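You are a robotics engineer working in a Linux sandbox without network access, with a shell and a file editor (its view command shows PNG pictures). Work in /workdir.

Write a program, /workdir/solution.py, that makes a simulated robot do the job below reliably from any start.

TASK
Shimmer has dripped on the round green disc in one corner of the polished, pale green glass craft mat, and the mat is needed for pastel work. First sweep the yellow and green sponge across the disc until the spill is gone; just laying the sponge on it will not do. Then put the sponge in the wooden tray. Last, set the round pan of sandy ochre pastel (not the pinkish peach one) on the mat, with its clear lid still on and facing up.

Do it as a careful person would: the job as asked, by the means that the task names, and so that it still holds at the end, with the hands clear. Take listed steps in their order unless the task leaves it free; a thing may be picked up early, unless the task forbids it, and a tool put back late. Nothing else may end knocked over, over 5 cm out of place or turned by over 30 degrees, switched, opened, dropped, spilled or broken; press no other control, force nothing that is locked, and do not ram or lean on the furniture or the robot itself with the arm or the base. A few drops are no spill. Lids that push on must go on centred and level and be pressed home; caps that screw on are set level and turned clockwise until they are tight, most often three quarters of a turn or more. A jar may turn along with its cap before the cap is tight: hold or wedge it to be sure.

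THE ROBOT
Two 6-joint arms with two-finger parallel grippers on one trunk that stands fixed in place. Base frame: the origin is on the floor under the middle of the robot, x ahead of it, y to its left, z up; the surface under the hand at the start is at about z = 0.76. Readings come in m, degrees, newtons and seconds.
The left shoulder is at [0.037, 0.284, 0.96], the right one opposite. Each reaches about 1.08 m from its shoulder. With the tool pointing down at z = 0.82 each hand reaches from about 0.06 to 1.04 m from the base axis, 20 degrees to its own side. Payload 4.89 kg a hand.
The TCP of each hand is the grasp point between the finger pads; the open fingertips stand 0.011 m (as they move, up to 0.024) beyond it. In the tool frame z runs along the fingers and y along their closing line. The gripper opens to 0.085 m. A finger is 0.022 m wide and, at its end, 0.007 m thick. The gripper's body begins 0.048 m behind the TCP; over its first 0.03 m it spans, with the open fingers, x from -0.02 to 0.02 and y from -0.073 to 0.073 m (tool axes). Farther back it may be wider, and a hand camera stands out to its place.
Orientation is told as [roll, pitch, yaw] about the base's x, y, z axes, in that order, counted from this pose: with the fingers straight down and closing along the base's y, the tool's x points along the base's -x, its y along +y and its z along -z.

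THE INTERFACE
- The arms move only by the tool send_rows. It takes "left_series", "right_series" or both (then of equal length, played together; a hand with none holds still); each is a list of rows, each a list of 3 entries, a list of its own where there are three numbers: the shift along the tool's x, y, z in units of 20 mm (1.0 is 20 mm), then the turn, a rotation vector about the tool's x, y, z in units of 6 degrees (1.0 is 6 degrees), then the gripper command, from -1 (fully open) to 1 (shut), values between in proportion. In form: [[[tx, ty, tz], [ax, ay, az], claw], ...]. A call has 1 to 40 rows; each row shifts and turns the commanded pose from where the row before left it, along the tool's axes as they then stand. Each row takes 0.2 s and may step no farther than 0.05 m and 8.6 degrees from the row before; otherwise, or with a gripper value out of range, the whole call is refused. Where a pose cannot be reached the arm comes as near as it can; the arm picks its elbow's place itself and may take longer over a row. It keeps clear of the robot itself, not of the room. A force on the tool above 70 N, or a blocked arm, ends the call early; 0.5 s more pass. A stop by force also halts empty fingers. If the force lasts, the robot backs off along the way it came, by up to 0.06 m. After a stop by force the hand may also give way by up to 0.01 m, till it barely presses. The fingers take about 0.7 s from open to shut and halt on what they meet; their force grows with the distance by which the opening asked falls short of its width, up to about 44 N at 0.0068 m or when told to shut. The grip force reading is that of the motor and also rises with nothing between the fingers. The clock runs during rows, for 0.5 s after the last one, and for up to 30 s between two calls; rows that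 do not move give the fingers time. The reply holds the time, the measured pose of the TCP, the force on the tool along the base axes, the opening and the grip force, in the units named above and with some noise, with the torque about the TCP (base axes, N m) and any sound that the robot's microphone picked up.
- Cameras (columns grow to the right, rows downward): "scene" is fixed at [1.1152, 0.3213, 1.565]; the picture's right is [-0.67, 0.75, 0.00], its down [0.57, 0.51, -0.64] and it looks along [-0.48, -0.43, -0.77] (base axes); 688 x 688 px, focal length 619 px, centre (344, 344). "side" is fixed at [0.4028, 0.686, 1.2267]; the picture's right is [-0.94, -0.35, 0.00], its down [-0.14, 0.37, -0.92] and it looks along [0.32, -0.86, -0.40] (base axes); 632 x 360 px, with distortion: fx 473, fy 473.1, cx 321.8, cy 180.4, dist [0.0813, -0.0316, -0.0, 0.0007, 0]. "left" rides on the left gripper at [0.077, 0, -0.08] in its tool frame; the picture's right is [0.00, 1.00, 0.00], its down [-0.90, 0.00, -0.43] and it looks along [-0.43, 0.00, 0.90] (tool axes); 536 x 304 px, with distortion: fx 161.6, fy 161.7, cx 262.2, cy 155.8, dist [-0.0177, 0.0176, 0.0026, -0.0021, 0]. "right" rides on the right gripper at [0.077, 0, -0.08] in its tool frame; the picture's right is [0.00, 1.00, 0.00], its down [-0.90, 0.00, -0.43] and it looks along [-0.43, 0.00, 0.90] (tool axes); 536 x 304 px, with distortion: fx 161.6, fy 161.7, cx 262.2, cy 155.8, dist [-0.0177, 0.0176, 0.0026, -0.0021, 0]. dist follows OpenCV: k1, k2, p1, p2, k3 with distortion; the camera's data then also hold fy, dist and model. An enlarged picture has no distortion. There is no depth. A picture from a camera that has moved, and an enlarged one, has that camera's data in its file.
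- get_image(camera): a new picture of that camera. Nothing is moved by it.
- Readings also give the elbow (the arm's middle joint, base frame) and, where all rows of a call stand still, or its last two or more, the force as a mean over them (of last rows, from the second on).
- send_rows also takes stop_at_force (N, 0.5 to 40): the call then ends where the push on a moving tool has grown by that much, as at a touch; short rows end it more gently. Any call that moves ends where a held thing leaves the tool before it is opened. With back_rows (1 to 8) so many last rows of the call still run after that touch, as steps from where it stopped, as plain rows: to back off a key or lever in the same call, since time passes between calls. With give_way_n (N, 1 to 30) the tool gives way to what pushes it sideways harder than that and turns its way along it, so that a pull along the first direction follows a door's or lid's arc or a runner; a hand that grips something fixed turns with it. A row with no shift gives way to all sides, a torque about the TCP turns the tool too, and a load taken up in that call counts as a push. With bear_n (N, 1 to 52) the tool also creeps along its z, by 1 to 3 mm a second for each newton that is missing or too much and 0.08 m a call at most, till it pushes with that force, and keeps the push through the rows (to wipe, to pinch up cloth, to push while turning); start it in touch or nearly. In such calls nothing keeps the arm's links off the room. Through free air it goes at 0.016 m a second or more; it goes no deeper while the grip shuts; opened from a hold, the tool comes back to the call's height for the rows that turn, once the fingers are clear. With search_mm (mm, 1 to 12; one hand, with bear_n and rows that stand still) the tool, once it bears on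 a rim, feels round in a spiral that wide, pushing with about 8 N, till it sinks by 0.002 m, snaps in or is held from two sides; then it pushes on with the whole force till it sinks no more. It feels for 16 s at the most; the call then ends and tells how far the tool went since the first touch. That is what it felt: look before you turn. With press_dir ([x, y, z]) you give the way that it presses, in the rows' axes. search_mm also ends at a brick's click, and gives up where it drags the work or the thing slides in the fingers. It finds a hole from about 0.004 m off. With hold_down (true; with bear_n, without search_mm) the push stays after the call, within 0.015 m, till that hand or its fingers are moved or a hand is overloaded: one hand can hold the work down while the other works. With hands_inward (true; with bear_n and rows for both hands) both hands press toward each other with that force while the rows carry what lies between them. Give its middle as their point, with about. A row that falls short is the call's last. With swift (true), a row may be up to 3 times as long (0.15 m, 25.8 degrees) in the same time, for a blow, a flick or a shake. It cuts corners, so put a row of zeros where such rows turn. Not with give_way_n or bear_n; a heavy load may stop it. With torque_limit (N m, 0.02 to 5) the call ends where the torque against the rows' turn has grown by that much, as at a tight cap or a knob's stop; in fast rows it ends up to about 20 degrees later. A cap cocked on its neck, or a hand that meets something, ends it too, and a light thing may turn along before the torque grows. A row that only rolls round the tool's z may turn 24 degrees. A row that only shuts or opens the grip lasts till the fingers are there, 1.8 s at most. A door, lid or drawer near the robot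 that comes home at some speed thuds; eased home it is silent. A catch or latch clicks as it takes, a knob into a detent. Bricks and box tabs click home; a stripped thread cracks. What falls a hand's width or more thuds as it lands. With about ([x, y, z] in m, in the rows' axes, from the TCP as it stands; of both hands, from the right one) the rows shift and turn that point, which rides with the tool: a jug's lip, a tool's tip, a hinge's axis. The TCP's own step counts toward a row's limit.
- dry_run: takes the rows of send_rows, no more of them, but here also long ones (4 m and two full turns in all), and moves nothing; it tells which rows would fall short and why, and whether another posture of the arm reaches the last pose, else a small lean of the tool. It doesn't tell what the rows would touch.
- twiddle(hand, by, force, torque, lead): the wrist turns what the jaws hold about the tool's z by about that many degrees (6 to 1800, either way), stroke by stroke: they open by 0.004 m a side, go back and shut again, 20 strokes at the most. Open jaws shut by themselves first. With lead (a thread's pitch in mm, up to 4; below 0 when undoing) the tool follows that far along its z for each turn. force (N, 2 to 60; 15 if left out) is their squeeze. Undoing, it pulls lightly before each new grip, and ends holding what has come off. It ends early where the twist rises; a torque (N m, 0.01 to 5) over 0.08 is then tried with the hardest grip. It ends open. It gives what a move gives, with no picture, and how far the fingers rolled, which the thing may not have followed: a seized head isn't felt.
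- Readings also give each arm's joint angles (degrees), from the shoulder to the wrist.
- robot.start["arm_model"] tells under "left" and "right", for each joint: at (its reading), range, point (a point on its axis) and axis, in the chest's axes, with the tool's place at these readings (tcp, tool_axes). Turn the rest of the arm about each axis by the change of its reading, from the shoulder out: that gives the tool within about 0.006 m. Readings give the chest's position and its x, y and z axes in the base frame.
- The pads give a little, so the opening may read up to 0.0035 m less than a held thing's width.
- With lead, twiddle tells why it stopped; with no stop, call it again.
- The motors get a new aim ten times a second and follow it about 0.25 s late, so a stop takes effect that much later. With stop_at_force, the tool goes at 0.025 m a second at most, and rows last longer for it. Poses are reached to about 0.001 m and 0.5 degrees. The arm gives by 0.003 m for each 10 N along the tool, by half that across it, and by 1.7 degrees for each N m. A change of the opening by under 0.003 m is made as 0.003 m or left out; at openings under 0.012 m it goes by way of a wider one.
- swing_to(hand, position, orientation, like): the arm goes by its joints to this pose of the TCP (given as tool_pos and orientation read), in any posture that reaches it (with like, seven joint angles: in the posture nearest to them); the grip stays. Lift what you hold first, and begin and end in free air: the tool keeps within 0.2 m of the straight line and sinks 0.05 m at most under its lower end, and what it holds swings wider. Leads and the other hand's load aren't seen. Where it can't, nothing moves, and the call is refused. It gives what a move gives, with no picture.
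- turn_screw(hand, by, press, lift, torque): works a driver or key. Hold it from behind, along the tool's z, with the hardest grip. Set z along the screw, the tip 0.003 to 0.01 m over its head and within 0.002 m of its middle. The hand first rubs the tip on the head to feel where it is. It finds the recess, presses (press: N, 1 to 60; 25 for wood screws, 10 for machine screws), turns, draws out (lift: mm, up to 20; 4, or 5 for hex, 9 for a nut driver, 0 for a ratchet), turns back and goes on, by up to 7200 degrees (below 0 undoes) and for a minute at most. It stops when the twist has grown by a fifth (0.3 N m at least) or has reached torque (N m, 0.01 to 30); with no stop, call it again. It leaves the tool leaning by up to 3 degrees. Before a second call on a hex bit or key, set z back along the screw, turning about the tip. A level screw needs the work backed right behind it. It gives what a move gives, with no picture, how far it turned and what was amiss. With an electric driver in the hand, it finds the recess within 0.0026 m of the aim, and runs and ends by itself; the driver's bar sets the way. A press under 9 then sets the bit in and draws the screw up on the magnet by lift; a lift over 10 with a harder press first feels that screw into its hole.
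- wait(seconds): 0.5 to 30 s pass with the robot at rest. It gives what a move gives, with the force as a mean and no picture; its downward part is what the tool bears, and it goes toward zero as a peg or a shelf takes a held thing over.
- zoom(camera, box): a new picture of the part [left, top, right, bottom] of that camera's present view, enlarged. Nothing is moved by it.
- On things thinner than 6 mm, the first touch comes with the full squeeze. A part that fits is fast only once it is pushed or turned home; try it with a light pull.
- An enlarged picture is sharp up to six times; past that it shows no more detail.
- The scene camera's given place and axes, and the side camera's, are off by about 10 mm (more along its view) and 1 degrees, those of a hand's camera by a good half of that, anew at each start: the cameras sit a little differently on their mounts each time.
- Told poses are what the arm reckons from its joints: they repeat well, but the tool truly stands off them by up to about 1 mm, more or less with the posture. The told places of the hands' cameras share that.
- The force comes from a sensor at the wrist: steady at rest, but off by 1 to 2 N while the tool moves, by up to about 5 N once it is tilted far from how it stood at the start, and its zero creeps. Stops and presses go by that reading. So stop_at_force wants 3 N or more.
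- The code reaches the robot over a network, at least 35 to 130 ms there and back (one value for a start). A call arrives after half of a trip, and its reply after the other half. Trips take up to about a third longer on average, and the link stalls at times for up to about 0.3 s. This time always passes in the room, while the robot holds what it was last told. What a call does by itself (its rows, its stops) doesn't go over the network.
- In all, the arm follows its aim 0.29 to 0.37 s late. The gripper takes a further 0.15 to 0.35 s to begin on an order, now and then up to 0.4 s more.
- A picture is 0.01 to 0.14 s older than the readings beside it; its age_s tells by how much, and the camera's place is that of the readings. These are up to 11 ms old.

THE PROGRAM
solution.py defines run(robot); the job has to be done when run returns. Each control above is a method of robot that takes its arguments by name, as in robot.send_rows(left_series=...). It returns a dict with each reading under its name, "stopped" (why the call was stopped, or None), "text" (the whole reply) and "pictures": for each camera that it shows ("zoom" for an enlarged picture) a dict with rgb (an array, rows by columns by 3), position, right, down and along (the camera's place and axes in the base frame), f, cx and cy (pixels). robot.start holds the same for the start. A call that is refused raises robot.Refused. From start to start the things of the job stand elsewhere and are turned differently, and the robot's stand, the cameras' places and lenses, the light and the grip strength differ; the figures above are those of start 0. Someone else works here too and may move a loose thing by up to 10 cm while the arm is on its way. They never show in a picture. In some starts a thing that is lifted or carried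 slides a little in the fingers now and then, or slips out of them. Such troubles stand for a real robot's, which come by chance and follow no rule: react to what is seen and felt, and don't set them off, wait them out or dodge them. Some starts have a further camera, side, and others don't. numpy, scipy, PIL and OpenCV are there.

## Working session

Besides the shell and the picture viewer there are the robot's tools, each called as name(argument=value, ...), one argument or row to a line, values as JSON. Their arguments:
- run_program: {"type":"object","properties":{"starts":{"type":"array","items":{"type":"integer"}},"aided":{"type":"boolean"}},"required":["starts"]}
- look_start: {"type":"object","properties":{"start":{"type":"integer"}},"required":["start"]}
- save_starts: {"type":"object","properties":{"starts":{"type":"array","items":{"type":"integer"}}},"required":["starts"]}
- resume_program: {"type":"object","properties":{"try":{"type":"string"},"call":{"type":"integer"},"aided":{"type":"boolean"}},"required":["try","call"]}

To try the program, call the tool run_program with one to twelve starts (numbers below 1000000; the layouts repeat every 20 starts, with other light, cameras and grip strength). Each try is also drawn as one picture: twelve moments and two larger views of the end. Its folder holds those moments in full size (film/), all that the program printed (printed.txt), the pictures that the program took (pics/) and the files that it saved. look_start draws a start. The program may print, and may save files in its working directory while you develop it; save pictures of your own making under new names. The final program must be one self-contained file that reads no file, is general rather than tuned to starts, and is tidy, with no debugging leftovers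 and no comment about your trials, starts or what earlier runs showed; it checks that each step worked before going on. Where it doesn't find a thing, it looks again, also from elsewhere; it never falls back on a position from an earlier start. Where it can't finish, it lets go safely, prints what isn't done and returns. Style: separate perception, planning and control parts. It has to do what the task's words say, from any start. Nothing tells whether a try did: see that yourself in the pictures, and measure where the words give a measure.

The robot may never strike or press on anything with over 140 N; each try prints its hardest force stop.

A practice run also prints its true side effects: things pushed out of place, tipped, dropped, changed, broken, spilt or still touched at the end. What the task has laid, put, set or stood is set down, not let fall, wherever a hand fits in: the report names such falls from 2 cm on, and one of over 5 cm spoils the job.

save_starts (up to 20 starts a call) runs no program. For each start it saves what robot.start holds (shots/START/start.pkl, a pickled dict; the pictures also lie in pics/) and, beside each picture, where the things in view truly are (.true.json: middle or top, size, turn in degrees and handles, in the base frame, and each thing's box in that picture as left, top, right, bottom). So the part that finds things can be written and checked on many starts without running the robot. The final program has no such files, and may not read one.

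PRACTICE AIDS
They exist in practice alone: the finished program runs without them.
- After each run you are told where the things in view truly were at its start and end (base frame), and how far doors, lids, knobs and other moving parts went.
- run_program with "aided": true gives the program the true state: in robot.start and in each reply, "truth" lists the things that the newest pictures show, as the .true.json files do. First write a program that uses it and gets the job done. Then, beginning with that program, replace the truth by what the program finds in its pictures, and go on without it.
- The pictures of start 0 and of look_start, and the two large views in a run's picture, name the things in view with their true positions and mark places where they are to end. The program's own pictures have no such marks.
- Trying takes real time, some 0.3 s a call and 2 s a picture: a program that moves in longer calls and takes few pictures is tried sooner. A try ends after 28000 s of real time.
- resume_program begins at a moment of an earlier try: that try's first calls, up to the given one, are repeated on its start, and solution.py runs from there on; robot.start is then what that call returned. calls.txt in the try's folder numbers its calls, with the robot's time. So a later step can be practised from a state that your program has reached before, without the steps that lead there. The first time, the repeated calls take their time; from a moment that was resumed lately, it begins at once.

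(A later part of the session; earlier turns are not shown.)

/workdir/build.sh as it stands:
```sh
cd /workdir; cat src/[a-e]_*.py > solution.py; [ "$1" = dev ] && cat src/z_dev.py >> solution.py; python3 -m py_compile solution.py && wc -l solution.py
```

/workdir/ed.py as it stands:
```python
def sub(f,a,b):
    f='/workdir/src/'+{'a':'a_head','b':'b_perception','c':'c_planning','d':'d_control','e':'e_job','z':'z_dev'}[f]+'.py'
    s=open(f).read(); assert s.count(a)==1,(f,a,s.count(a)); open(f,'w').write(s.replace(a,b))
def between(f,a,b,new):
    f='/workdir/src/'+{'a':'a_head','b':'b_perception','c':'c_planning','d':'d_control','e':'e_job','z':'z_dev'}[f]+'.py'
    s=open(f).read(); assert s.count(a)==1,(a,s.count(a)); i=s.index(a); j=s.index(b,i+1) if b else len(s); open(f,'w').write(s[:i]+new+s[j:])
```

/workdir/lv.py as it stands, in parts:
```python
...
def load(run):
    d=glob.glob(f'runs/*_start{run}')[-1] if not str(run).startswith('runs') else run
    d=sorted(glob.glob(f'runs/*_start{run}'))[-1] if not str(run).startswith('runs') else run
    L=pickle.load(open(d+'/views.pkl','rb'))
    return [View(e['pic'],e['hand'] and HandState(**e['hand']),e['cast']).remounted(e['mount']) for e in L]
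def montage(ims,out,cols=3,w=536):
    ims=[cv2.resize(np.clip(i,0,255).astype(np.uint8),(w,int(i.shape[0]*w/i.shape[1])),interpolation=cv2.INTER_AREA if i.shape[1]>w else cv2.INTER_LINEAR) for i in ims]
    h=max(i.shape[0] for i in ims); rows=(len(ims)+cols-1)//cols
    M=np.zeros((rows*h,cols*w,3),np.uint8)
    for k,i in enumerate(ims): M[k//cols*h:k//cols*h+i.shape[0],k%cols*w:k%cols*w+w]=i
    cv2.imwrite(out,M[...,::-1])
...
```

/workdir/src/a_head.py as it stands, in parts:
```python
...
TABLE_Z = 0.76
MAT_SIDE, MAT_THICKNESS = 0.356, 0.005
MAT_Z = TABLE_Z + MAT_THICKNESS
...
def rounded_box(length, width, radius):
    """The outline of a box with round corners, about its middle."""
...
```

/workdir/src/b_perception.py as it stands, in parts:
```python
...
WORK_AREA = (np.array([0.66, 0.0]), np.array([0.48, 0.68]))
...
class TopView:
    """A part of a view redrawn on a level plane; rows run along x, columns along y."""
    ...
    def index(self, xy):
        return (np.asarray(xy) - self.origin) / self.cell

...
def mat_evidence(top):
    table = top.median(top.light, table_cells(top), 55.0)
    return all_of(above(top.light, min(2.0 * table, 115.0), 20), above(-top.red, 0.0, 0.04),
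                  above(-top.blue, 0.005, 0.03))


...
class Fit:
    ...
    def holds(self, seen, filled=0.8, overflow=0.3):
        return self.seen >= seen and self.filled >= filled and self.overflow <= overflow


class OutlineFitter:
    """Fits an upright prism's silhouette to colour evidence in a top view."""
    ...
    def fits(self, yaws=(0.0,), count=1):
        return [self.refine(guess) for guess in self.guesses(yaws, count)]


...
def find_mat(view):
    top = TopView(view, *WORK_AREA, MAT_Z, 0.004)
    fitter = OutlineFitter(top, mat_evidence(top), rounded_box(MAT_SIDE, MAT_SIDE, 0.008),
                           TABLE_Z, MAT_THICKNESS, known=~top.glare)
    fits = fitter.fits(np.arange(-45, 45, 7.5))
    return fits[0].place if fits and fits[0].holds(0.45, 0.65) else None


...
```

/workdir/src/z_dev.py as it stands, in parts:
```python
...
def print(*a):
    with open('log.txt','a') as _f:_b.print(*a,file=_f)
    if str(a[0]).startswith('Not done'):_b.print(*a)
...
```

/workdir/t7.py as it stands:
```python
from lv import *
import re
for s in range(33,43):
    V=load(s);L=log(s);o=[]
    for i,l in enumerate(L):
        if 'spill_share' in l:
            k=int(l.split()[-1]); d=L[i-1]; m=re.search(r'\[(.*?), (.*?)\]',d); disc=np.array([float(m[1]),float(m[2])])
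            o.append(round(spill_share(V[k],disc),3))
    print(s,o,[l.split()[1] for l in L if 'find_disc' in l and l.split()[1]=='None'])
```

View /workdir/v/a.png

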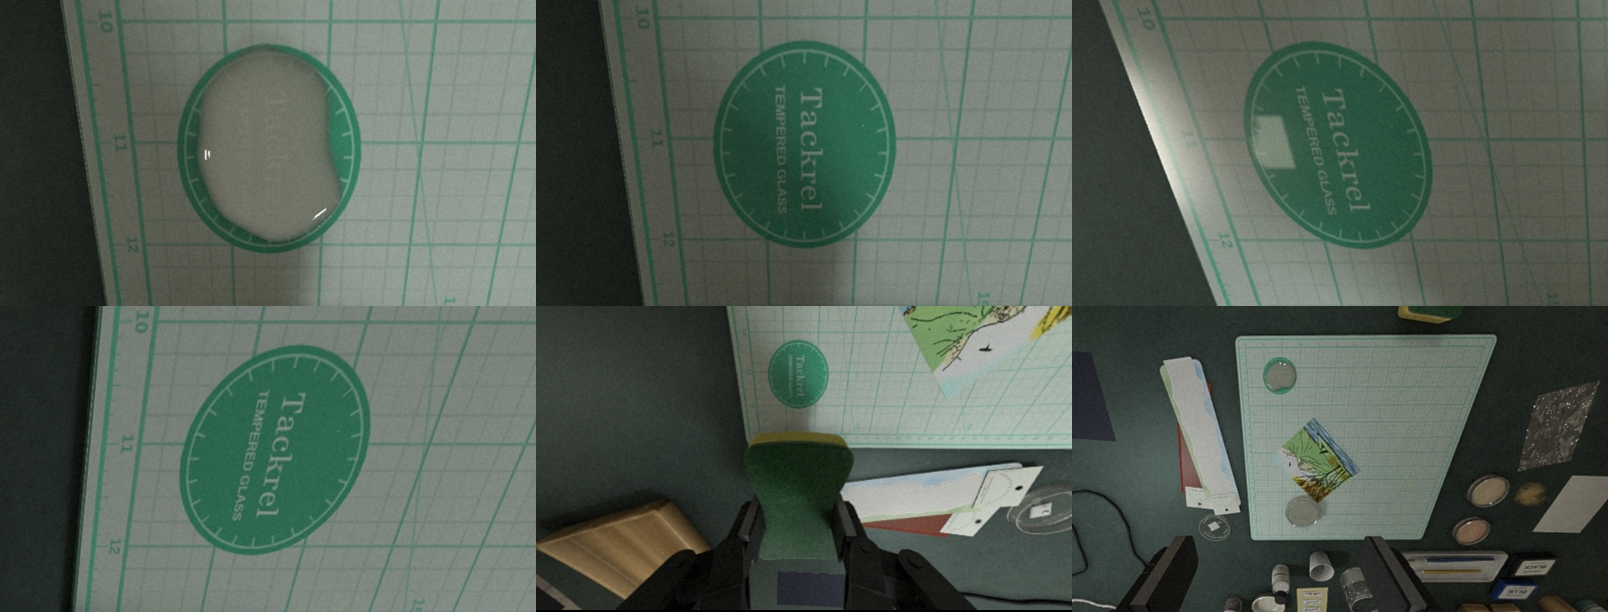

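```bash
cd /workdir && rm -rf runs/007_* && python3 t7.py | tail -6; for s in 37 40 41 42; do grep find_mat runs/006_start$s/log.txt | tr '\n' ';' | tr -s ' '; echo; done; cat > t9.py <<'EOF'
from lv import *
ims=[]
for s in (37,40,41,42,33,34):
    view=load(s)[0]
    top = TopView(view, *WORK_AREA, MAT_Z, 0.004)
    f = OutlineFitter(top, mat_evidence(top), rounded_box(MAT_SIDE, MAT_SIDE, 0.008),TABLE_Z, MAT_THICKNESS, known=~top.glare)
    for fit in f.fits(np.arange(-45, 45, 7.5)): print(s,fit.place.xy.round(4),round(fit.place.yaw),round(fit.seen,2),round(fit.filled,2),round(fit.overflow,2))
    e=np.dstack([127+127*f.evidence,255*top.seen*0.5,0*f.evidence])
    ims.append(np.hstack([view.rgb,cv2.resize(e.astype(np.float32),(430,304))]))
montage(ims[:4],'v/a.png',2,700)
EOF
python3 t9.py
```

```text
37 [0.78, 0.0] []
38 [0.779, 0.0] []
39 [0.791, 0.0] []
40 [0.801, 0.0, 0.075, 0.0] []
41 [0.801, 0.0] []
42 [0.78, 0.0] []
 find_mat None view 0; find_mat None view 1; find_mat (0.8489 -0.0884 y-0) view 2; find_mat (0.8439 -0.0838 y-1) view 5; find_mat (0.8463 -0.0905 y0) view 18;
 find_mat None view 0; find_mat None view 1; find_mat None view 2; find_mat (0.8419 -0.0519 y0) view 3; find_mat (0.8439 -0.0358 y-1) view 6; find_mat (0.8421 -0.0291 y0) view 30;
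 find_mat None view 0; find_mat None view 1; find_mat (0.8140 0.0111 y0) view 2; find_mat (0.7876 0.0170 y-0) view 5; find_mat (0.7860 0.0233 y-0) view 18;
 find_mat None view 0; find_mat None view 1; find_mat (0.8350 -0.0919 y-1) view 2; find_mat (0.8365 -0.0908 y-1) view 5; find_mat (0.8381 -0.0797 y-0) view 22;
37 [ 0.8443 -0.0885] -1 0.39 0.96 0.0
40 [ 0.8509 -0.0452] -1 0.36 0.95 0.0
41 [0.7877 0.0144] -1 0.4 0.93 0.0
42 [ 0.8516 -0.0903] -1 0.36 0.97 0.0
33 [ 0.7889 -0.087 ] 0 0.54 0.97 0.09
34 [ 0.7484 -0.0428] 0 0.6 0.95 0.03
```

View /workdir/v/a.png

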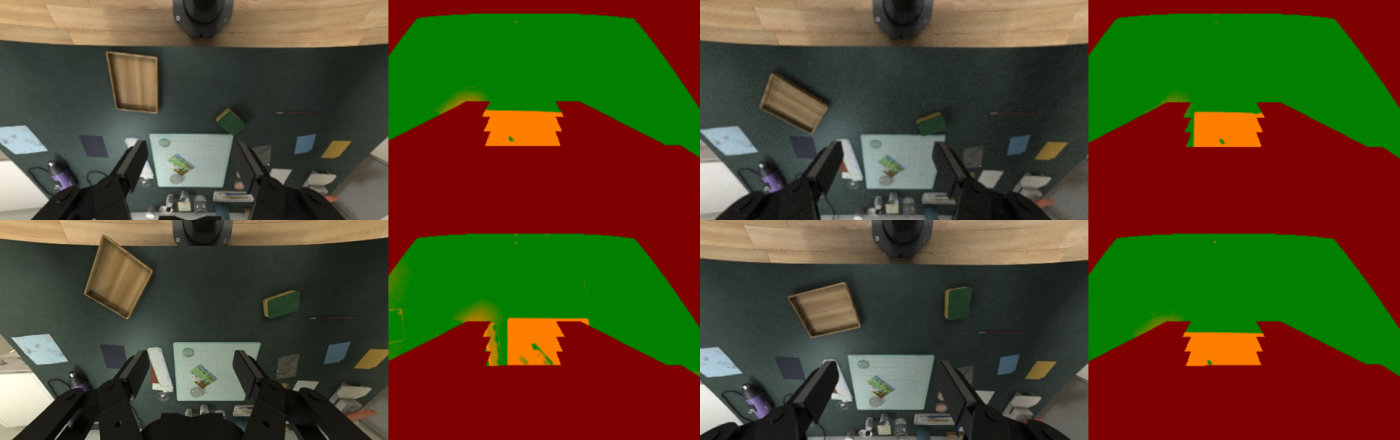

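```bash
cd /workdir && python3 - <<'EOF'
from ed import *
sub('b','holds(0.45, 0.65)','holds(0.3, 0.65)')
EOF
bash build.sh dev; cat > summ.py <<'EOF'
import sys,glob,re
for s in sys.argv[1:]:
    d=sorted(glob.glob(f'runs/*_start{s}'))[-1];L=open(d+'/log.txt').read().splitlines();o=[]
    for l in L:
        w=l.split()
        if not w: continue
        if w[0] in('find_sponge','find_tray','find_mat'):
            o.append(w[0][5]+(':-' if w[1]=='None' else '(%d,%d,%s'%(1000*float(w[1][1:]),1000*float(w[2]),w[3][1:])))
        elif w[0]=='find_pans':
            o.append('p'+''.join('(%d,%d|%s)'%(1000*float(a),1000*float(b),c[1:4]) for a,b,c in re.findall(r'\((\S+) (\S+) y\S+\) (\S+?)\]',l)))
        elif w[0]=='spill_share': o.append('SP'+w[1][:4])
        elif w[0]=='find_disc' and w[1]=='None': o.append('d:-')
        elif w[0]=='plan_pan_yaw': o.append('yaw'+w[1][:-4])
        elif w[0]=='Not': o.append(l)
        elif 'stopped' in l and 'force on the tool changed' not in l: o.append('!!'+w[2]+' '+l[l.index('stopped'):])
    print(s,' '.join(o))
EOF
```

```text
1192 solution.py
```

run_program(
  starts=[43,44,45,46,47,48,49,50,51,52,53,54],
)

```text
start 43: the program ran to its end; ended at 102 s after 64 calls; force stops 0; side effects: none; picture: runs/008_start43/film.png
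truly, at the start (base frame, m): sponge middle [0.356, -0.037, 0.776]; wooden drying tray top [0.383, -0.285, 0.765], turned 162.0 degrees; ochre pastel pan middle [0.851, 0.227, 0.767], turned -4.0 degrees; glass craft mat middle [0.79, -0.033, 0.762], turned -90.0 degrees; red rubber stamp strip middle [0.777, -0.294, 0.762], turned -99.0 degrees; cloud stencil pack middle [0.772, -0.274, 0.764], turned -81.0 degrees; empty cellophane sleeve middle [0.742, 0.299, 0.76], its own corners [[0.669, 0.324, 0.76], [0.689, 0.242, 0.761], [0.815, 0.273, 0.762], [0.795, 0.356, 0.762]], 100% lying open; navy card middle [0.69, -0.47, 0.76], turned -4.0 degrees; ochre pastel lid middle [0.851, 0.227, 0.772], turned -4.0 degrees; landscape card middle [0.798, -0.088, 0.767], turned -136.0 degrees; wooden drying tray middle [0.383, -0.285, 0.771], turned 162.0 degrees; fine red paintbrush middle [0.51, 0.37, 0.762], turned -90.0 degrees; clear shimmer pot middle [0.892, -0.108, 0.775], turned -90.0 degrees; small glaze swatch middle [0.933, -0.286, 0.763], turned -62.0 degrees; clear pot lid middle [0.935, -0.283, 0.765], turned 136.0 degrees; peach pastel lid middle [0.942, 0.233, 0.772], turned 13.0 degrees
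truly, at the end (base frame, m): sponge middle [0.382, -0.283, 0.781]; wooden drying tray top [0.383, -0.285, 0.765], turned 162.0 degrees; ochre pastel pan middle [0.772, 0.041, 0.772], turned -4.0 degrees; glass craft mat middle [0.79, -0.033, 0.762], turned -90.0 degrees; wooden drying tray middle [0.383, -0.285, 0.771], turned 162.0 degrees; fine red paintbrush middle [0.51, 0.37, 0.762], turned -90.0 degrees; navy card middle [0.69, -0.47, 0.76], turned -4.0 degrees; blue card offcut middle [0.665, 0.47, 0.76], turned 14.0 degrees; blue wiping cloth middle [0.65, -0.75, 0.761], its own corners [[0.575, -0.688, 0.761], [0.589, -0.823, 0.761], [0.723, -0.81, 0.761], [0.708, -0.676, 0.761]], 100% lying open; red rubber stamp strip middle [0.777, -0.294, 0.762], turned -99.0 degrees; cloud stencil pack middle [0.772, -0.274, 0.764], turned -81.0 degrees

start 44: the program ran to its end; ended at 100 s after 64 calls; force stops 0; side effects: none; picture: runs/008_start44/film.png
truly, at the start (base frame, m): sponge middle [0.3, -0.07, 0.776]; wooden drying tray top [0.461, -0.033, 0.765], turned -79.0 degrees; ochre pastel pan middle [0.801, 0.177, 0.767], turned -4.0 degrees; glass craft mat middle [0.74, -0.083, 0.762], turned -90.0 degrees; cloud stencil pack middle [0.722, -0.324, 0.764], turned -81.0 degrees; red rubber stamp strip middle [0.727, -0.344, 0.762], turned -99.0 degrees; fine red paintbrush middle [0.46, 0.32, 0.762], turned -90.0 degrees; landscape card middle [0.748, -0.138, 0.767], turned -136.0 degrees; empty cellophane sleeve middle [0.692, 0.249, 0.76], its own corners [[0.619, 0.274, 0.76], [0.639, 0.192, 0.761], [0.765, 0.223, 0.762], [0.745, 0.306, 0.762]], 100% lying open; clear shimmer pot middle [0.842, -0.158, 0.775],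 turned -90.0 degrees; small glaze swatch middle [0.883, -0.336, 0.763], turned -62.0 degrees; clear pot lid middle [0.885, -0.333, 0.765], turned 136.0 degrees; navy card middle [0.64, -0.52, 0.76], turned -4.0 degrees; wooden drying tray middle [0.461, -0.033, 0.771], turned -79.0 degrees; blue card offcut middle [0.615, 0.42, 0.76], turned 14.0 degrees; ochre pastel lid middle [0.801, 0.177, 0.772], turned -4.0 degrees
truly, at the end (base frame, m): sponge middle [0.459, -0.031, 0.781]; wooden drying tray top [0.461, -0.033, 0.765], turned -79.0 degrees; ochre pastel pan middle [0.722, -0.011, 0.772], turned -4.0 degrees; glass craft mat middle [0.74, -0.083, 0.762], turned -90.0 degrees; navy card middle [0.64, -0.52, 0.76], turned -4.0 degrees; blue card offcut middle [0.615, 0.42, 0.76], turned 14.0 degrees; fine red paintbrush middle [0.46, 0.32, 0.762], turned -90.0 degrees; red rubber stamp strip middle [0.727, -0.344, 0.762], turned -99.0 degrees; cloud stencil pack middle [0.722, -0.324, 0.764], turned -81.0 degrees; blue wiping cloth middle [0.6, -0.8, 0.761], its own corners [[0.525, -0.738, 0.761], [0.539, -0.873, 0.761], [0.673, -0.86, 0.761], [0.658, -0.726, 0.761]], 100% lying open

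start 45: the program ran to its end; ended at 99 s after 64 calls; force stops 0; side effects: none; picture: runs/008_start45/film.png
truly, at the start (base frame, m): sponge middle [0.37, -0.038, 0.776]; wooden drying tray top [0.359, -0.206, 0.765], turned 18.0 degrees; ochre pastel pan middle [0.801, 0.177, 0.767], turned -4.0 degrees; glass craft mat middle [0.74, -0.083, 0.762], turned -90.0 degrees; empty cellophane sleeve middle [0.692, 0.249, 0.76], its own corners [[0.619, 0.274, 0.76], [0.639, 0.192, 0.761], [0.765, 0.224, 0.762], [0.745, 0.306, 0.762]], 100% lying open; ochre pastel lid middle [0.801, 0.177, 0.772], turned -4.0 degrees; red rubber stamp strip middle [0.727, -0.344, 0.762], turned -99.0 degrees; navy card middle [0.64, -0.52, 0.76], turned -4.0 degrees; cloud stencil pack middle [0.722, -0.324, 0.764], turned -81.0 degrees; fine red paintbrush middle [0.46, 0.32, 0.762], turned -90.0 degrees; blue card offcut middle [0.615, 0.42, 0.76], turned 14.0 degrees; peach pastel lid middle [0.892, 0.183, 0.772], turned 13.0 degrees; wooden drying tray middle [0.359, -0.206, 0.771], turned 18.0 degrees; peach pastel pan middle [0.892, 0.183, 0.767], turned 13.0 degrees; blank card middle [0.84, 0.375, 0.76], turned -2.0 degrees; landscape card middle [0.748, -0.138, 0.767], turned -136.0 degrees
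truly, at the end (base frame, m): sponge middle [0.358, -0.205, 0.781]; wooden drying tray top [0.359, -0.206, 0.765], turned 18.0 degrees; ochre pastel pan middle [0.718, -0.018, 0.772], turned 0.0 degrees; glass craft mat middle [0.74, -0.083, 0.762], turned -90.0 degrees; navy card middle [0.64, -0.52, 0.76], turned -4.0 degrees; yellow card offcut middle [0.64, 0.56, 0.76], turned 0.0 degrees; blue card offcut middle [0.615, 0.42, 0.76], turned 14.0 degrees; fine red paintbrush middle [0.46, 0.32, 0.762], turned -90.0 degrees; wooden drying tray middle [0.359, -0.206, 0.771], turned 18.0 degrees; red rubber stamp strip middle [0.727, -0.344, 0.762], turned -99.0 degrees; cloud stencil pack middle [0.722, -0.324, 0.764], turned -81.0 degrees; blue wiping cloth middle [0.6, -0.8, 0.761], its own corners [[0.525, -0.738, 0.761], [0.539, -0.873, 0.761], [0.673, -0.86, 0.761], [0.659, -0.725, 0.761]], 100% lying open

start 46: the program ran to its end; ended at 103 s after 64 calls; force stops 0; side effects: none; picture: runs/008_start46/film.png
truly, at the start (base frame, m): sponge middle [0.612, -0.056, 0.776]; wooden drying tray top [0.453, -0.213, 0.765], turned -177.0 degrees; ochre pastel pan middle [0.901, 0.177, 0.767], turned -4.0 degrees; glass craft mat middle [0.84, -0.083, 0.762], turned -90.0 degrees; navy card middle [0.74, -0.52, 0.76], turned -4.0 degrees; red rubber stamp strip middle [0.827, -0.344, 0.762], turned -99.0 degrees; cloud stencil pack middle [0.822, -0.324, 0.764], turned -81.0 degrees; fine red paintbrush middle [0.56, 0.32, 0.762], turned -90.0 degrees; empty cellophane sleeve middle [0.792, 0.249, 0.76], its own corners [[0.719, 0.274, 0.76], [0.739, 0.192, 0.761], [0.865, 0.223, 0.762], [0.845, 0.306, 0.762]], 100% lying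 open; blue card offcut middle [0.715, 0.42, 0.76], turned 14.0 degrees; wooden drying tray middle [0.453, -0.213, 0.771], turned -177.0 degrees; small glaze swatch middle [0.983, -0.336, 0.763], turned -62.0 degrees; clear pot lid middle [0.985, -0.333, 0.765], turned 136.0 degrees; landscape card middle [0.848, -0.138, 0.767], turned -136.0 degrees; ochre pastel lid middle [0.901, 0.177, 0.772], turned -4.0 degrees; heat tool switch middle [0.922, -0.7, 0.819], slid to 0.0 (shut 0.0, open 0.012)
truly, at the end (base frame, m): sponge middle [0.454, -0.213, 0.781]; wooden drying tray top [0.453, -0.213, 0.765], turned -177.0 degrees; ochre pastel pan middle [0.823, -0.011, 0.772], turned -4.0 degrees; glass craft mat middle [0.84, -0.083, 0.762], turned -90.0 degrees; wooden drying tray middle [0.453, -0.213, 0.771], turned -177.0 degrees; fine red paintbrush middle [0.56, 0.32, 0.762], turned -90.0 degrees; yellow card offcut middle [0.74, 0.56, 0.76], turned 0.0 degrees; navy card middle [0.74, -0.52, 0.76], turned -4.0 degrees; blue card offcut middle [0.715, 0.42, 0.76], turned 14.0 degrees; red rubber stamp strip middle [0.827, -0.344, 0.762], turned -99.0 degrees
truly, parts that move: heat tool switch slides from 0 (shut) to 12 (open) mm: 0 at the start, 0 to 0 on the way, 0 at the end

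start 47: the program ran to its end; ended at 100 s after 64 calls; force stops 0; side effects: none; picture: runs/008_start47/film.png
truly, at the start (base frame, m): sponge middle [0.458, 0.172, 0.776]; wooden drying tray top [0.414, -0.182, 0.765], turned -159.0 degrees; ochre pastel pan middle [0.851, 0.227, 0.767], turned -4.0 degrees; glass craft mat middle [0.79, -0.033, 0.762], turned -90.0 degrees; empty cellophane sleeve middle [0.742, 0.299, 0.76], its own corners [[0.669, 0.324, 0.76], [0.689, 0.242, 0.761], [0.815, 0.273, 0.762], [0.795, 0.356, 0.762]], 100% lying open; blue card offcut middle [0.665, 0.47, 0.76], turned 14.0 degrees; fine red paintbrush middle [0.51, 0.37, 0.762], turned -90.0 degrees; ochre pastel lid middle [0.851, 0.227, 0.772], turned -4.0 degrees; wooden drying tray middle [0.414, -0.182, 0.771], turned -159.0 degrees; blank card middle [0.89, 0.425, 0.76], turned -2.0 degrees; yellow card offcut middle [0.69, 0.61, 0.76], turned 0.0 degrees; peach pastel lid middle [0.942, 0.233, 0.772], turned 13.0 degrees; peach pastel pan middle [0.942, 0.233, 0.767], turned 13.0 degrees; red rubber stamp strip middle [0.777, -0.294, 0.762], turned -99.0 degrees; cloud stencil pack middle [0.772, -0.274, 0.764], turned -81.0 degrees; landscape card middle [0.798, -0.088, 0.767], turned -136.0 degrees
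truly, at the end (base frame, m): sponge middle [0.414, -0.182, 0.781]; wooden drying tray top [0.414, -0.182, 0.765], turned -159.0 degrees; ochre pastel pan middle [0.772, 0.039, 0.772], turned -4.0 degrees; glass craft mat middle [0.79, -0.033, 0.762], turned -90.0 degrees; fine red paintbrush middle [0.51, 0.37, 0.762], turned -90.0 degrees; navy card middle [0.69, -0.47, 0.76], turned -4.0 degrees; blue card offcut middle [0.665, 0.47, 0.76], turned 14.0 degrees; yellow card offcut middle [0.69, 0.61, 0.76], turned 0.0 degrees; wooden drying tray middle [0.414, -0.182, 0.771], turned -159.0 degrees; blue wiping cloth middle [0.65, -0.75, 0.761], its own corners [[0.575, -0.688, 0.761], [0.589, -0.823, 0.761], [0.723, -0.81, 0.761], [0.708, -0.676, 0.761]], 100% lying open; red rubber stamp strip middle [0.777, -0.294, 0.762], turned -99.0 degrees; cloud stencil pack middle [0.772, -0.274, 0.764], turned -81.0 degrees

start 48: the program ran to its end; ended at 95 s after 64 calls; force stops 0; side effects: none; picture: runs/008_start48/film.png
truly, at the start (base frame, m): sponge middle [0.413, 0.25, 0.776]; wooden drying tray top [0.398, 0.05, 0.765], turned 120.0 degrees; ochre pastel pan middle [0.851, 0.277, 0.767], turned -4.0 degrees; glass craft mat middle [0.79, 0.017, 0.762], turned -90.0 degrees; wooden drying tray middle [0.398, 0.05, 0.771], turned 120.0 degrees; fine red paintbrush middle [0.51, 0.42, 0.762], turned -90.0 degrees; landscape card middle [0.798, -0.038, 0.767], turned -136.0 degrees; red rubber stamp strip middle [0.777, -0.244, 0.762], turned -99.0 degrees; cloud stencil pack middle [0.772, -0.224, 0.764], turned -81.0 degrees; empty cellophane sleeve middle [0.742, 0.349, 0.76], its own corners [[0.669, 0.374, 0.76], [0.689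, 0.292, 0.761], [0.815, 0.323, 0.762], [0.795, 0.406, 0.762]], 100% lying open; blue card offcut middle [0.665, 0.52, 0.76], turned 14.0 degrees; clear shimmer pot middle [0.892, -0.058, 0.775], turned -90.0 degrees; navy card middle [0.69, -0.42, 0.76], turned -4.0 degrees; ochre pastel lid middle [0.851, 0.277, 0.772], turned -4.0 degrees
truly, at the end (base frame, m): sponge middle [0.398, 0.048, 0.781]; wooden drying tray top [0.398, 0.05, 0.765], turned 120.0 degrees; ochre pastel pan middle [0.774, 0.09, 0.772], turned -4.0 degrees; glass craft mat middle [0.79, 0.017, 0.762], turned -90.0 degrees; fine red paintbrush middle [0.51, 0.42, 0.762], turned -90.0 degrees; blue card offcut middle [0.665, 0.52, 0.76], turned 14.0 degrees; navy card middle [0.69, -0.42, 0.76], turned -4.0 degrees; yellow card offcut middle [0.69, 0.66, 0.76], turned 0.0 degrees; blue wiping cloth middle [0.65, -0.7, 0.761], its own corners [[0.575, -0.638, 0.761], [0.589, -0.773, 0.761], [0.723, -0.76, 0.761], [0.708, -0.626, 0.761]], 100% lying open; empty cellophane sleeve middle [0.742, 0.349, 0.76], its own corners [[0.669, 0.374, 0.76], [0.689, 0.292, 0.761], [0.815, 0.323, 0.762], [0.795, 0.406, 0.762]], 100% lying open; red rubber stamp strip middle [0.777, -0.244, 0.762], turned -99.0 degrees

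start 49: the program ran to its end; ended at 97 s after 64 calls; force stops 0; side effects: none; picture: runs/008_start49/film.png
truly, at the start (base frame, m): sponge middle [0.541, 0.087, 0.776]; wooden drying tray top [0.51, -0.362, 0.765], turned -14.0 degrees; ochre pastel pan middle [0.851, 0.227, 0.767], turned -4.0 degrees; glass craft mat middle [0.79, -0.033, 0.762], turned -90.0 degrees; red rubber stamp strip middle [0.777, -0.294, 0.762], turned -99.0 degrees; cloud stencil pack middle [0.772, -0.274, 0.764], turned -81.0 degrees; wooden drying tray middle [0.51, -0.362, 0.771], turned -14.0 degrees; navy card middle [0.69, -0.47, 0.76], turned -4.0 degrees; fine red paintbrush middle [0.51, 0.37, 0.762], turned -90.0 degrees; landscape card middle [0.798, -0.088, 0.767], turned -136.0 degrees; empty cellophane sleeve middle [0.742, 0.299, 0.76], its own corners [[0.669, 0.324, 0.76], [0.689, 0.242, 0.761], [0.815, 0.273, 0.762], [0.795, 0.356, 0.762]], 100% lying open; small glaze swatch middle [0.933, -0.286, 0.763], turned -62.0 degrees; clear pot lid middle [0.935, -0.283, 0.765], turned 136.0 degrees; clear shimmer pot middle [0.892, -0.108, 0.775], turned -90.0 degrees; blue card offcut middle [0.665, 0.47, 0.76], turned 14.0 degrees; ochre pastel lid middle [0.851, 0.227, 0.772], turned -4.0 degrees
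truly, at the end (base frame, m): sponge middle [0.512, -0.363, 0.781]; wooden drying tray top [0.51, -0.362, 0.765], turned -14.0 degrees; ochre pastel pan middle [0.768, 0.034, 0.772], turned -4.0 degrees; glass craft mat middle [0.79, -0.033, 0.762], turned -90.0 degrees; wooden drying tray middle [0.51, -0.362, 0.771], turned -14.0 degrees; fine red paintbrush middle [0.51, 0.37, 0.762], turned -90.0 degrees; navy card middle [0.69, -0.47, 0.76], turned -4.0 degrees; blue card offcut middle [0.665, 0.47, 0.76], turned 14.0 degrees; yellow card offcut middle [0.69, 0.61, 0.76], turned 0.0 degrees; blue wiping cloth middle [0.65, -0.75, 0.761], its own corners [[0.575, -0.688, 0.761], [0.589, -0.823, 0.761], [0.723, -0.81, 0.761], [0.708, -0.676, 0.761]], 100% lying open; red rubber stamp strip middle [0.777, -0.294, 0.762], turned -99.0 degrees; cloud stencil pack middle [0.772, -0.274, 0.764], turned -81.0 degrees
truly, parts that move: heat tool switch slides from 0 (shut) to 12 (open) mm: 0 at the start, 0 to 0 on the way, 0 at the end

start 50: the program ran to its end; ended at 95 s after 64 calls; force stops 0; side effects: none; picture: runs/008_start50/film.png
truly, at the start (base frame, m): sponge middle [0.338, 0.043, 0.776]; wooden drying tray top [0.386, -0.173, 0.765], turned 70.0 degrees; ochre pastel pan middle [0.801, 0.277, 0.767], turned -4.0 degrees; glass craft mat middle [0.74, 0.017, 0.762], turned -90.0 degrees; empty cellophane sleeve middle [0.692, 0.349, 0.76], its own corners [[0.619, 0.374, 0.76], [0.639, 0.292, 0.761], [0.765, 0.323, 0.762], [0.745, 0.406, 0.762]], 100% lying open; ochre pastel lid middle [0.801, 0.277, 0.772], turned -4.0 degrees; red rubber stamp strip middle [0.727, -0.244, 0.762], turned -99.0 degrees; cloud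 stencil pack middle [0.722, -0.224, 0.764], turned -81.0 degrees; navy card middle [0.64, -0.42, 0.76], turned -4.0 degrees; peach pastel lid middle [0.892, 0.283, 0.772], turned 13.0 degrees; peach pastel pan middle [0.892, 0.283, 0.767], turned 13.0 degrees; blue card offcut middle [0.615, 0.52, 0.76], turned 14.0 degrees; fine red paintbrush middle [0.46, 0.42, 0.762], turned -90.0 degrees; small glaze swatch middle [0.883, -0.236, 0.763], turned -62.0 degrees; clear pot lid middle [0.885, -0.233, 0.765], turned 136.0 degrees; blank card middle [0.84, 0.475, 0.76], turned -2.0 degrees
truly, at the end (base frame, m): sponge middle [0.384, -0.173, 0.781]; wooden drying tray top [0.386, -0.173, 0.765], turned 70.0 degrees; ochre pastel pan middle [0.717, 0.083, 0.772], turned -3.0 degrees; glass craft mat middle [0.74, 0.017, 0.762], turned -90.0 degrees; fine red paintbrush middle [0.46, 0.42, 0.762], turned -90.0 degrees; navy card middle [0.64, -0.42, 0.76], turned -4.0 degrees; blue card offcut middle [0.615, 0.52, 0.76], turned 14.0 degrees; blue wiping cloth middle [0.6, -0.7, 0.761], its own corners [[0.525, -0.638, 0.761], [0.539, -0.773, 0.761], [0.673, -0.76, 0.761], [0.658, -0.626, 0.761]], 100% lying open; wooden drying tray middle [0.386, -0.173, 0.771], turned 70.0 degrees; empty cellophane sleeve middle [0.692, 0.349, 0.76], its own corners [[0.619, 0.374, 0.76], [0.639, 0.292, 0.761], [0.765, 0.323, 0.762], [0.745, 0.406, 0.762]], 100% lying open; red rubber stamp strip middle [0.727, -0.244, 0.762], turned -99.0 degrees; heat tool switch middle [0.822, -0.6, 0.819], slid to 0.0 (shut 0.0, open 0.012); cloud stencil pack middle [0.722, -0.224, 0.764], turned -81.0 degrees; purple heat tool middle [0.802, -0.6, 0.788], turned 180.0 degrees
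truly, parts that move: heat tool switch slides from 0 (shut) to 12 (open) mm: 0 at the start, 0 to 0 on the way, 0 at the end

start 51: the program ran to its end; ended at 97 s after 64 calls; force stops 0; side effects: none; picture: runs/008_start51/film.png
truly, at the start (base frame, m): sponge middle [0.382, 0.113, 0.776]; wooden drying tray top [0.504, -0.26, 0.765], turned 100.0 degrees; ochre pastel pan middle [0.851, 0.177, 0.767], turned -4.0 degrees; glass craft mat middle [0.79, -0.083, 0.762], turned -90.0 degrees; wooden drying tray middle [0.504, -0.26, 0.771], turned 100.0 degrees; red rubber stamp strip middle [0.777, -0.344, 0.762], turned -99.0 degrees; cloud stencil pack middle [0.772, -0.324, 0.764], turned -81.0 degrees; landscape card middle [0.798, -0.138, 0.767], turned -136.0 degrees; fine red paintbrush middle [0.51, 0.32, 0.762], turned -90.0 degrees; empty cellophane sleeve middle [0.742, 0.249, 0.76], its own corners [[0.669, 0.274, 0.76], [0.689, 0.192, 0.761], [0.815, 0.223, 0.762], [0.795, 0.306, 0.762]], 100% lying open; navy card middle [0.69, -0.52, 0.76], turned -4.0 degrees; clear shimmer pot middle [0.892, -0.158, 0.775], turned -90.0 degrees; blue card offcut middle [0.665, 0.42, 0.76], turned 14.0 degrees; ochre pastel lid middle [0.851, 0.177, 0.772], turned -4.0 degrees; small glaze swatch middle [0.933, -0.336, 0.763], turned -62.0 degrees; clear pot lid middle [0.935, -0.333, 0.765], turned 136.0 degrees
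truly, at the end (base frame, m): sponge middle [0.503, -0.261, 0.781]; wooden drying tray top [0.504, -0.26, 0.765], turned 100.0 degrees; ochre pastel pan middle [0.774, -0.011, 0.772], turned -4.0 degrees; glass craft mat middle [0.79, -0.083, 0.762], turned -90.0 degrees; wooden drying tray middle [0.504, -0.26, 0.771], turned 100.0 degrees; navy card middle [0.69, -0.52, 0.76], turned -4.0 degrees; yellow card offcut middle [0.69, 0.56, 0.76], turned 0.0 degrees; blue card offcut middle [0.665, 0.42, 0.76], turned 14.0 degrees; fine red paintbrush middle [0.51, 0.32, 0.762], turned -90.0 degrees; red rubber stamp strip middle [0.777, -0.344, 0.762], turned -99.0 degrees; cloud stencil pack middle [0.772, -0.324, 0.764], turned -81.0 degrees

start 52: the program ran to its end; ended at 98 s after 64 calls; force stops 0; side effects: none; picture: runs/008_start52/film.png
truly, at the start (base frame, m): sponge middle [0.33, 0.18, 0.776]; wooden drying tray top [0.348, -0.277, 0.765], turned 131.0 degrees; ochre pastel pan middle [0.801, 0.177, 0.767], turned -4.0 degrees; glass craft mat middle [0.74, -0.083, 0.762], turned -90.0 degrees; fine red paintbrush middle [0.46, 0.32, 0.762], turned -90.0 degrees; red rubber stamp strip middle [0.727, -0.344, 0.762], turned -99.0 degrees; empty cellophane sleeve middle [0.692, 0.249, 0.76], its own corners [[0.619, 0.274, 0.76], [0.639, 0.192, 0.761], [0.765, 0.223, 0.762], [0.745, 0.306, 0.762]], 100% lying open; cloud stencil pack middle [0.722, -0.324, 0.764], turned -81.0 degrees; blue card offcut middle [0.615, 0.42, 0.76], turned 14.0 degrees; navy card middle [0.64, -0.52, 0.76], turned -4.0 degrees; landscape card middle [0.748, -0.138, 0.767], turned -136.0 degrees; ochre pastel lid middle [0.801, 0.177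, 0.772], turned -4.0 degrees; small glaze swatch middle [0.883, -0.336, 0.763], turned -62.0 degrees; clear pot lid middle [0.885, -0.333, 0.765], turned 136.0 degrees; clear shimmer pot middle [0.842, -0.158, 0.775], turned -90.0 degrees; wooden drying tray middle [0.348, -0.277, 0.771], turned 131.0 degrees
truly, at the end (base frame, m): sponge middle [0.349, -0.28, 0.781]; wooden drying tray top [0.348, -0.277, 0.765], turned 131.0 degrees; ochre pastel pan middle [0.722, -0.011, 0.772], turned -1.0 degrees; glass craft mat middle [0.74, -0.083, 0.762], turned -90.0 degrees; navy card middle [0.64, -0.52, 0.76], turned -4.0 degrees; wooden drying tray middle [0.348, -0.277, 0.771], turned 131.0 degrees; blue card offcut middle [0.615, 0.42, 0.76], turned 14.0 degrees; fine red paintbrush middle [0.46, 0.32, 0.762], turned -90.0 degrees; red rubber stamp strip middle [0.727, -0.344, 0.762], turned -99.0 degrees; cloud stencil pack middle [0.722, -0.324, 0.764], turned -81.0 degrees; blue wiping cloth middle [0.6, -0.8, 0.761], its own corners [[0.525, -0.738, 0.761], [0.539, -0.873, 0.761], [0.673, -0.86, 0.761], [0.658, -0.726, 0.761]], 100% lying open

start 53: the program ran to its end; ended at 102 s after 64 calls; force stops 0; side effects: none; picture: runs/008_start53/film.png
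truly, at the start (base frame, m): sponge middle [0.392, -0.023, 0.776]; wooden drying tray top [0.433, -0.436, 0.765], turned 24.0 degrees; ochre pastel pan middle [0.851, 0.177, 0.767], turned -4.0 degrees; glass craft mat middle [0.79, -0.083, 0.762], turned -90.0 degrees; empty cellophane sleeve middle [0.742, 0.249, 0.76], its own corners [[0.669, 0.274, 0.76], [0.689, 0.192, 0.761], [0.815, 0.223, 0.762], [0.795, 0.306, 0.762]], 100% lying open; ochre pastel lid middle [0.851, 0.177, 0.772], turned -4.0 degrees; wooden drying tray middle [0.433, -0.436, 0.771], turned 24.0 degrees; navy card middle [0.69, -0.52, 0.76], turned -4.0 degrees; fine red paintbrush middle [0.51, 0.32, 0.762], turned -90.0 degrees; blue card offcut middle [0.665, 0.42, 0.76], turned 14.0 degrees; red rubber stamp strip middle [0.777, -0.344, 0.762], turned -99.0 degrees; peach pastel lid middle [0.942, 0.183, 0.772], turned 13.0 degrees; peach pastel pan middle [0.942, 0.183, 0.767], turned 13.0 degrees; cloud stencil pack middle [0.772, -0.324, 0.764], turned -81.0 degrees; blank card middle [0.89, 0.375, 0.76], turned -2.0 degrees; blue paintbrush middle [1.023, 0.17, 0.769], turned -90.0 degrees
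truly, at the end (base frame, m): sponge middle [0.433, -0.437, 0.781]; wooden drying tray top [0.433, -0.436, 0.765], turned 24.0 degrees; ochre pastel pan middle [0.775, -0.01, 0.772], turned -1.0 degrees; glass craft mat middle [0.79, -0.083, 0.762], turned -90.0 degrees; wooden drying tray middle [0.433, -0.436, 0.771], turned 24.0 degrees; navy card middle [0.69, -0.52, 0.76], turned -4.0 degrees; blue card offcut middle [0.665, 0.42, 0.76], turned 14.0 degrees; fine red paintbrush middle [0.51, 0.32, 0.762], turned -90.0 degrees; red rubber stamp strip middle [0.777, -0.344, 0.762], turned -99.0 degrees; cloud stencil pack middle [0.772, -0.324, 0.764], turned -81.0 degrees

start 54: the program ran to its end; ended at 96 s after 64 calls; force stops 0; side effects: none; picture: runs/008_start54/film.png
truly, at the start (base frame, m): sponge middle [0.304, 0.043, 0.776]; wooden drying tray top [0.372, -0.158, 0.765], turned -52.0 degrees; ochre pastel pan middle [0.801, 0.227, 0.767], turned -4.0 degrees; glass craft mat middle [0.74, -0.033, 0.762], turned -90.0 degrees; navy card middle [0.64, -0.47, 0.76], turned -4.0 degrees; red rubber stamp strip middle [0.727, -0.294, 0.762], turned -99.0 degrees; cloud stencil pack middle [0.722, -0.274, 0.764], turned -81.0 degrees; empty cellophane sleeve middle [0.692, 0.299, 0.76], its own corners [[0.619, 0.324, 0.76], [0.639, 0.242, 0.761], [0.765, 0.273, 0.762], [0.745, 0.356, 0.762]], 100% lying open; small glaze swatch middle [0.883, -0.286, 0.763], turned -62.0 degrees; clear pot lid middle [0.885, -0.283, 0.765], turned 136.0 degrees; fine red paintbrush middle [0.46, 0.37, 0.762], turned -90.0 degrees; heat tool switch middle [0.822, -0.65, 0.819], slid to 0.0 (shut 0.0, open 0.012); ochre pastel lid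 middle [0.801, 0.227, 0.772], turned -4.0 degrees; purple heat tool middle [0.802, -0.65, 0.788], turned 180.0 degrees; blue card offcut middle [0.615, 0.47, 0.76], turned 14.0 degrees; landscape card middle [0.748, -0.088, 0.767], turned -136.0 degrees
truly, at the end (base frame, m): sponge middle [0.372, -0.158, 0.781]; wooden drying tray top [0.372, -0.158, 0.765], turned -52.0 degrees; ochre pastel pan middle [0.724, 0.038, 0.772], turned -3.0 degrees; glass craft mat middle [0.74, -0.033, 0.762], turned -90.0 degrees; navy card middle [0.64, -0.47, 0.76], turned -4.0 degrees; blue card offcut middle [0.615, 0.47, 0.76], turned 14.0 degrees; yellow card offcut middle [0.64, 0.61, 0.76], turned 0.0 degrees; fine red paintbrush middle [0.46, 0.37, 0.762], turned -90.0 degrees; red rubber stamp strip middle [0.727, -0.294, 0.762], turned -99.0 degrees; wooden drying tray middle [0.372, -0.158, 0.771], turned -52.0 degrees; blue wiping cloth middle [0.6, -0.75, 0.761], its own corners [[0.525, -0.688, 0.761], [0.539, -0.823, 0.761], [0.673, -0.81, 0.761], [0.658, -0.676, 0.761]], 100% lying open; cloud stencil pack middle [0.722, -0.274, 0.764], turned -81.0 degrees; empty cellophane sleeve middle [0.692, 0.299, 0.76], its own corners [[0.619, 0.324, 0.76], [0.639, 0.242, 0.761], [0.765, 0.273, 0.762], [0.745, 0.356, 0.762]], 100% lying open; heat tool switch middle [0.822, -0.65, 0.819], slid to 0.0 (shut 0.0, open 0.012)
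truly, parts that move: heat tool switch slides from 0 (shut) to 12 (open) mm: 0 at the start, 0 to 0 on the way, 0 at the end
```

```bash
cd /workdir && python3 summ.py 43 44 45 46 47 48 49 50 51 52 53 54 | sed 's/ m([^ ]*//g'; for s in 43 44 45 46 47 48 49 50 51 52 53 54; do awk '/ r (carry_sponge|sweep|take_sponge)/{for(i=1;i<=NF;i++) if($i=="op") printf "%d/%.0f ", $(i+1)*10000,$(i+2)} /l carry_pan/{for(i=1;i<=NF;i++) if($i=="op") printf "L%d/%.0f ", $(i+1)*10000,$(i+2)} END {print ""}' runs/008_start$s/log.txt; done
```

```text
43 s(348,-31,-26) t(380,-287,-18) s(354,-36,-25) s(354,-36,-26) s(353,-36,-25) SP0.79 SP0.00 t(381,-283,-16) t(383,-285,-18) s(381,-283,-16) p(850,230|.06) p(944,235|.18)(851,228|.06) yaw0 p(852,228|.06) p(851,229|.06) p(773,42|.05)
44 s(300,-69,46) t(465,-33,-78) s(299,-70,46) s(299,-70,46) s(298,-71,46) SP0.78 SP0.00 t(458,-32,-79) t(460,-32,-80) s(459,-31,-79) p(803,177|.07) p(801,176|.07)(894,182|.19) yaw0 p(801,177|.07) p(800,177|.07) p(722,-11|.05)
45 s(372,-40,-23) t(363,-206,19) s(369,-36,-24) s(370,-36,-24) s(369,-36,-24) SP0.80 SP0.00 t(357,-205,18) t(359,-204,18) s(357,-204,19) p(799,175|.09) p(800,175|.09)(892,181|.22) yaw0 p(801,175|.09) p(799,176|.10) p(718,-18|.08)
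46 s(608,-54,-87) t(449,-212,3) s(612,-55,-87) s(612,-54,-87) s(612,-54,-88) SP0.79 SP0.00 t(453,-213,3) t(453,-212,2) s(454,-212,3) p(900,178|.08) p(901,176|.08)(994,183|.20) yaw0 p(901,176|.07) p(900,176|.07) p(822,-10|.07)
47 s(467,170,-45) t(421,-180,21) s(457,172,-44) s(456,172,-44) s(456,172,-44) SP0.79 SP0.00 t(412,-182,21) t(414,-181,21) s(413,-182,21) p(852,227|.08) p(852,227|.08)(945,232|.21) yaw0 p(852,227|.08) p(851,227|.08) p(772,39|.08)
48 s(416,240,-46) t(400,43,-60) s(413,250,-47) s(412,250,-46) s(412,250,-47) SP0.78 SP0.00 t(397,49,-60) t(397,49,-61) s(397,48,-60) p(849,277|.08) p(850,277|.08)(943,284|.21) yaw0 p(850,277|.08) p(848,277|.09) p(772,90|.07)
49 s(550,95,-90) t(514,-367,-14) s(541,87,-88) s(541,87,-89) s(541,88,-89) SP0.80 SP0.00 t(510,-363,-14) t(509,-361,-14) s(510,-362,-14) p(848,227|.08) p(851,226|.08)(943,232|.20) yaw0 p(851,226|.08) p(849,227|.09) p(768,34|.08)
50 s(342,37,75) t(391,-174,71) s(336,43,76) s(337,42,75) s(336,42,76) SP0.78 SP0.00 t(383,-173,71) t(385,-171,70) s(382,-172,72) p(801,276|.09) p(802,275|.09)(894,281|.21) yaw0 p(803,276|.09) p(802,275|.09) p(717,82|.08)
51 s(386,109,-65) t(509,-263,-80) s(383,113,-65) s(383,113,-66) s(382,113,-66) SP0.79 SP0.00 t(504,-260,-80) t(504,-260,-80) s(503,-260,-80) p(850,176|.10) p(851,176|.10)(944,181|.22) yaw0 p(851,176|.09) p(849,176|.10) p(774,-11|.09)
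52 s(315,197,76) t(340,-283,-49) s(329,179,77) s(329,179,77) s(329,178,77) SP0.78 SP0.00 t(349,-279,-49) t(348,-277,-49) s(349,-279,-48) p(801,176|.07) p(801,176|.07)(894,181|.20) yaw0 p(802,176|.07) p(800,176|.07) p(722,-11|.07)
53 s(392,-22,82) t(436,-435,25) s(392,-23,82) s(392,-24,82) s(392,-24,82) SP0.78 SP0.00 t(432,-437,25) t(432,-434,24) s(432,-436,25) p(849,178|.08) p(850,177|.09)(943,183|.21) yaw0 p(851,177|.09) p(848,177|.09) p(774,-9|.08)
54 s(296,44,57) t(364,-154,-51) s(304,42,57) s(303,42,58) s(303,41,58) SP0.78 SP0.00 t(371,-158,-52) t(372,-158,-51) s(372,-157,-52) p(802,224|.10) p(801,224|.10)(894,230|.23) yaw0 p(802,225|.10) p(799,225|.10) p(724,36|.09)
468/7 460/5 460/5 460/5 460/5 463/5 468/7 468/8 460/5 460/5 460/5 460/5 L620/25 L620/24 L620/25 L620/25 
455/7 437/5 437/6 437/5 437/6 455/5 459/7 459/7 451/5 451/5 451/6 451/5 L622/26 L622/26 L622/25 L622/26 
446/7 445/5 445/5 445/5 445/5 455/5 446/7 446/7 536/2 451/5 451/6 451/5 L619/34 L619/34 L608/33 L608/33 
463/6 460/5 460/5 460/5 460/5 460/6 463/7 463/7 460/5 460/5 460/5 460/5 L620/31 L620/32 L620/32 L620/32 
456/7 451/5 451/5 451/5 451/4 456/6 456/7 456/7 451/6 451/5 451/5 451/5 L620/44 L620/43 L620/44 L620/44 
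460/6 456/5 456/5 456/6 456/5 456/6 451/7 451/7 456/6 456/5 456/6 456/5 L620/34 L620/34 L620/34 L620/34 
460/7 451/5 451/5 451/5 451/6 456/7 460/7 460/7 451/5 451/5 451/5 451/6 L619/30 L619/30 L619/30 L619/30 
461/6 455/5 455/4 455/5 455/5 455/6 461/7 461/7 455/5 455/5 455/5 455/5 L615/31 L615/31 L615/31 L615/31 
456/7 449/5 449/5 449/6 449/5 451/6 456/7 456/7 449/5 449/5 449/5 449/5 L615/42 L615/42 L615/42 L615/42 
461/7 455/5 455/5 455/4 455/5 461/6 461/6 461/7 455/5 455/5 455/4 455/5 L621/42 L621/41 L621/41 L612/42 
460/7 364/8 460/5 460/5 460/5 451/7 456/7 456/8 449/5 449/6 449/5 449/5 L616/35 L616/35 L612/35 L612/35 
456/7 451/5 451/5 451/5 451/6 456/6 456/7 456/7 451/5 451/6 451/5 451/5 L616/40 L616/40 L616/40 L616/40 
```

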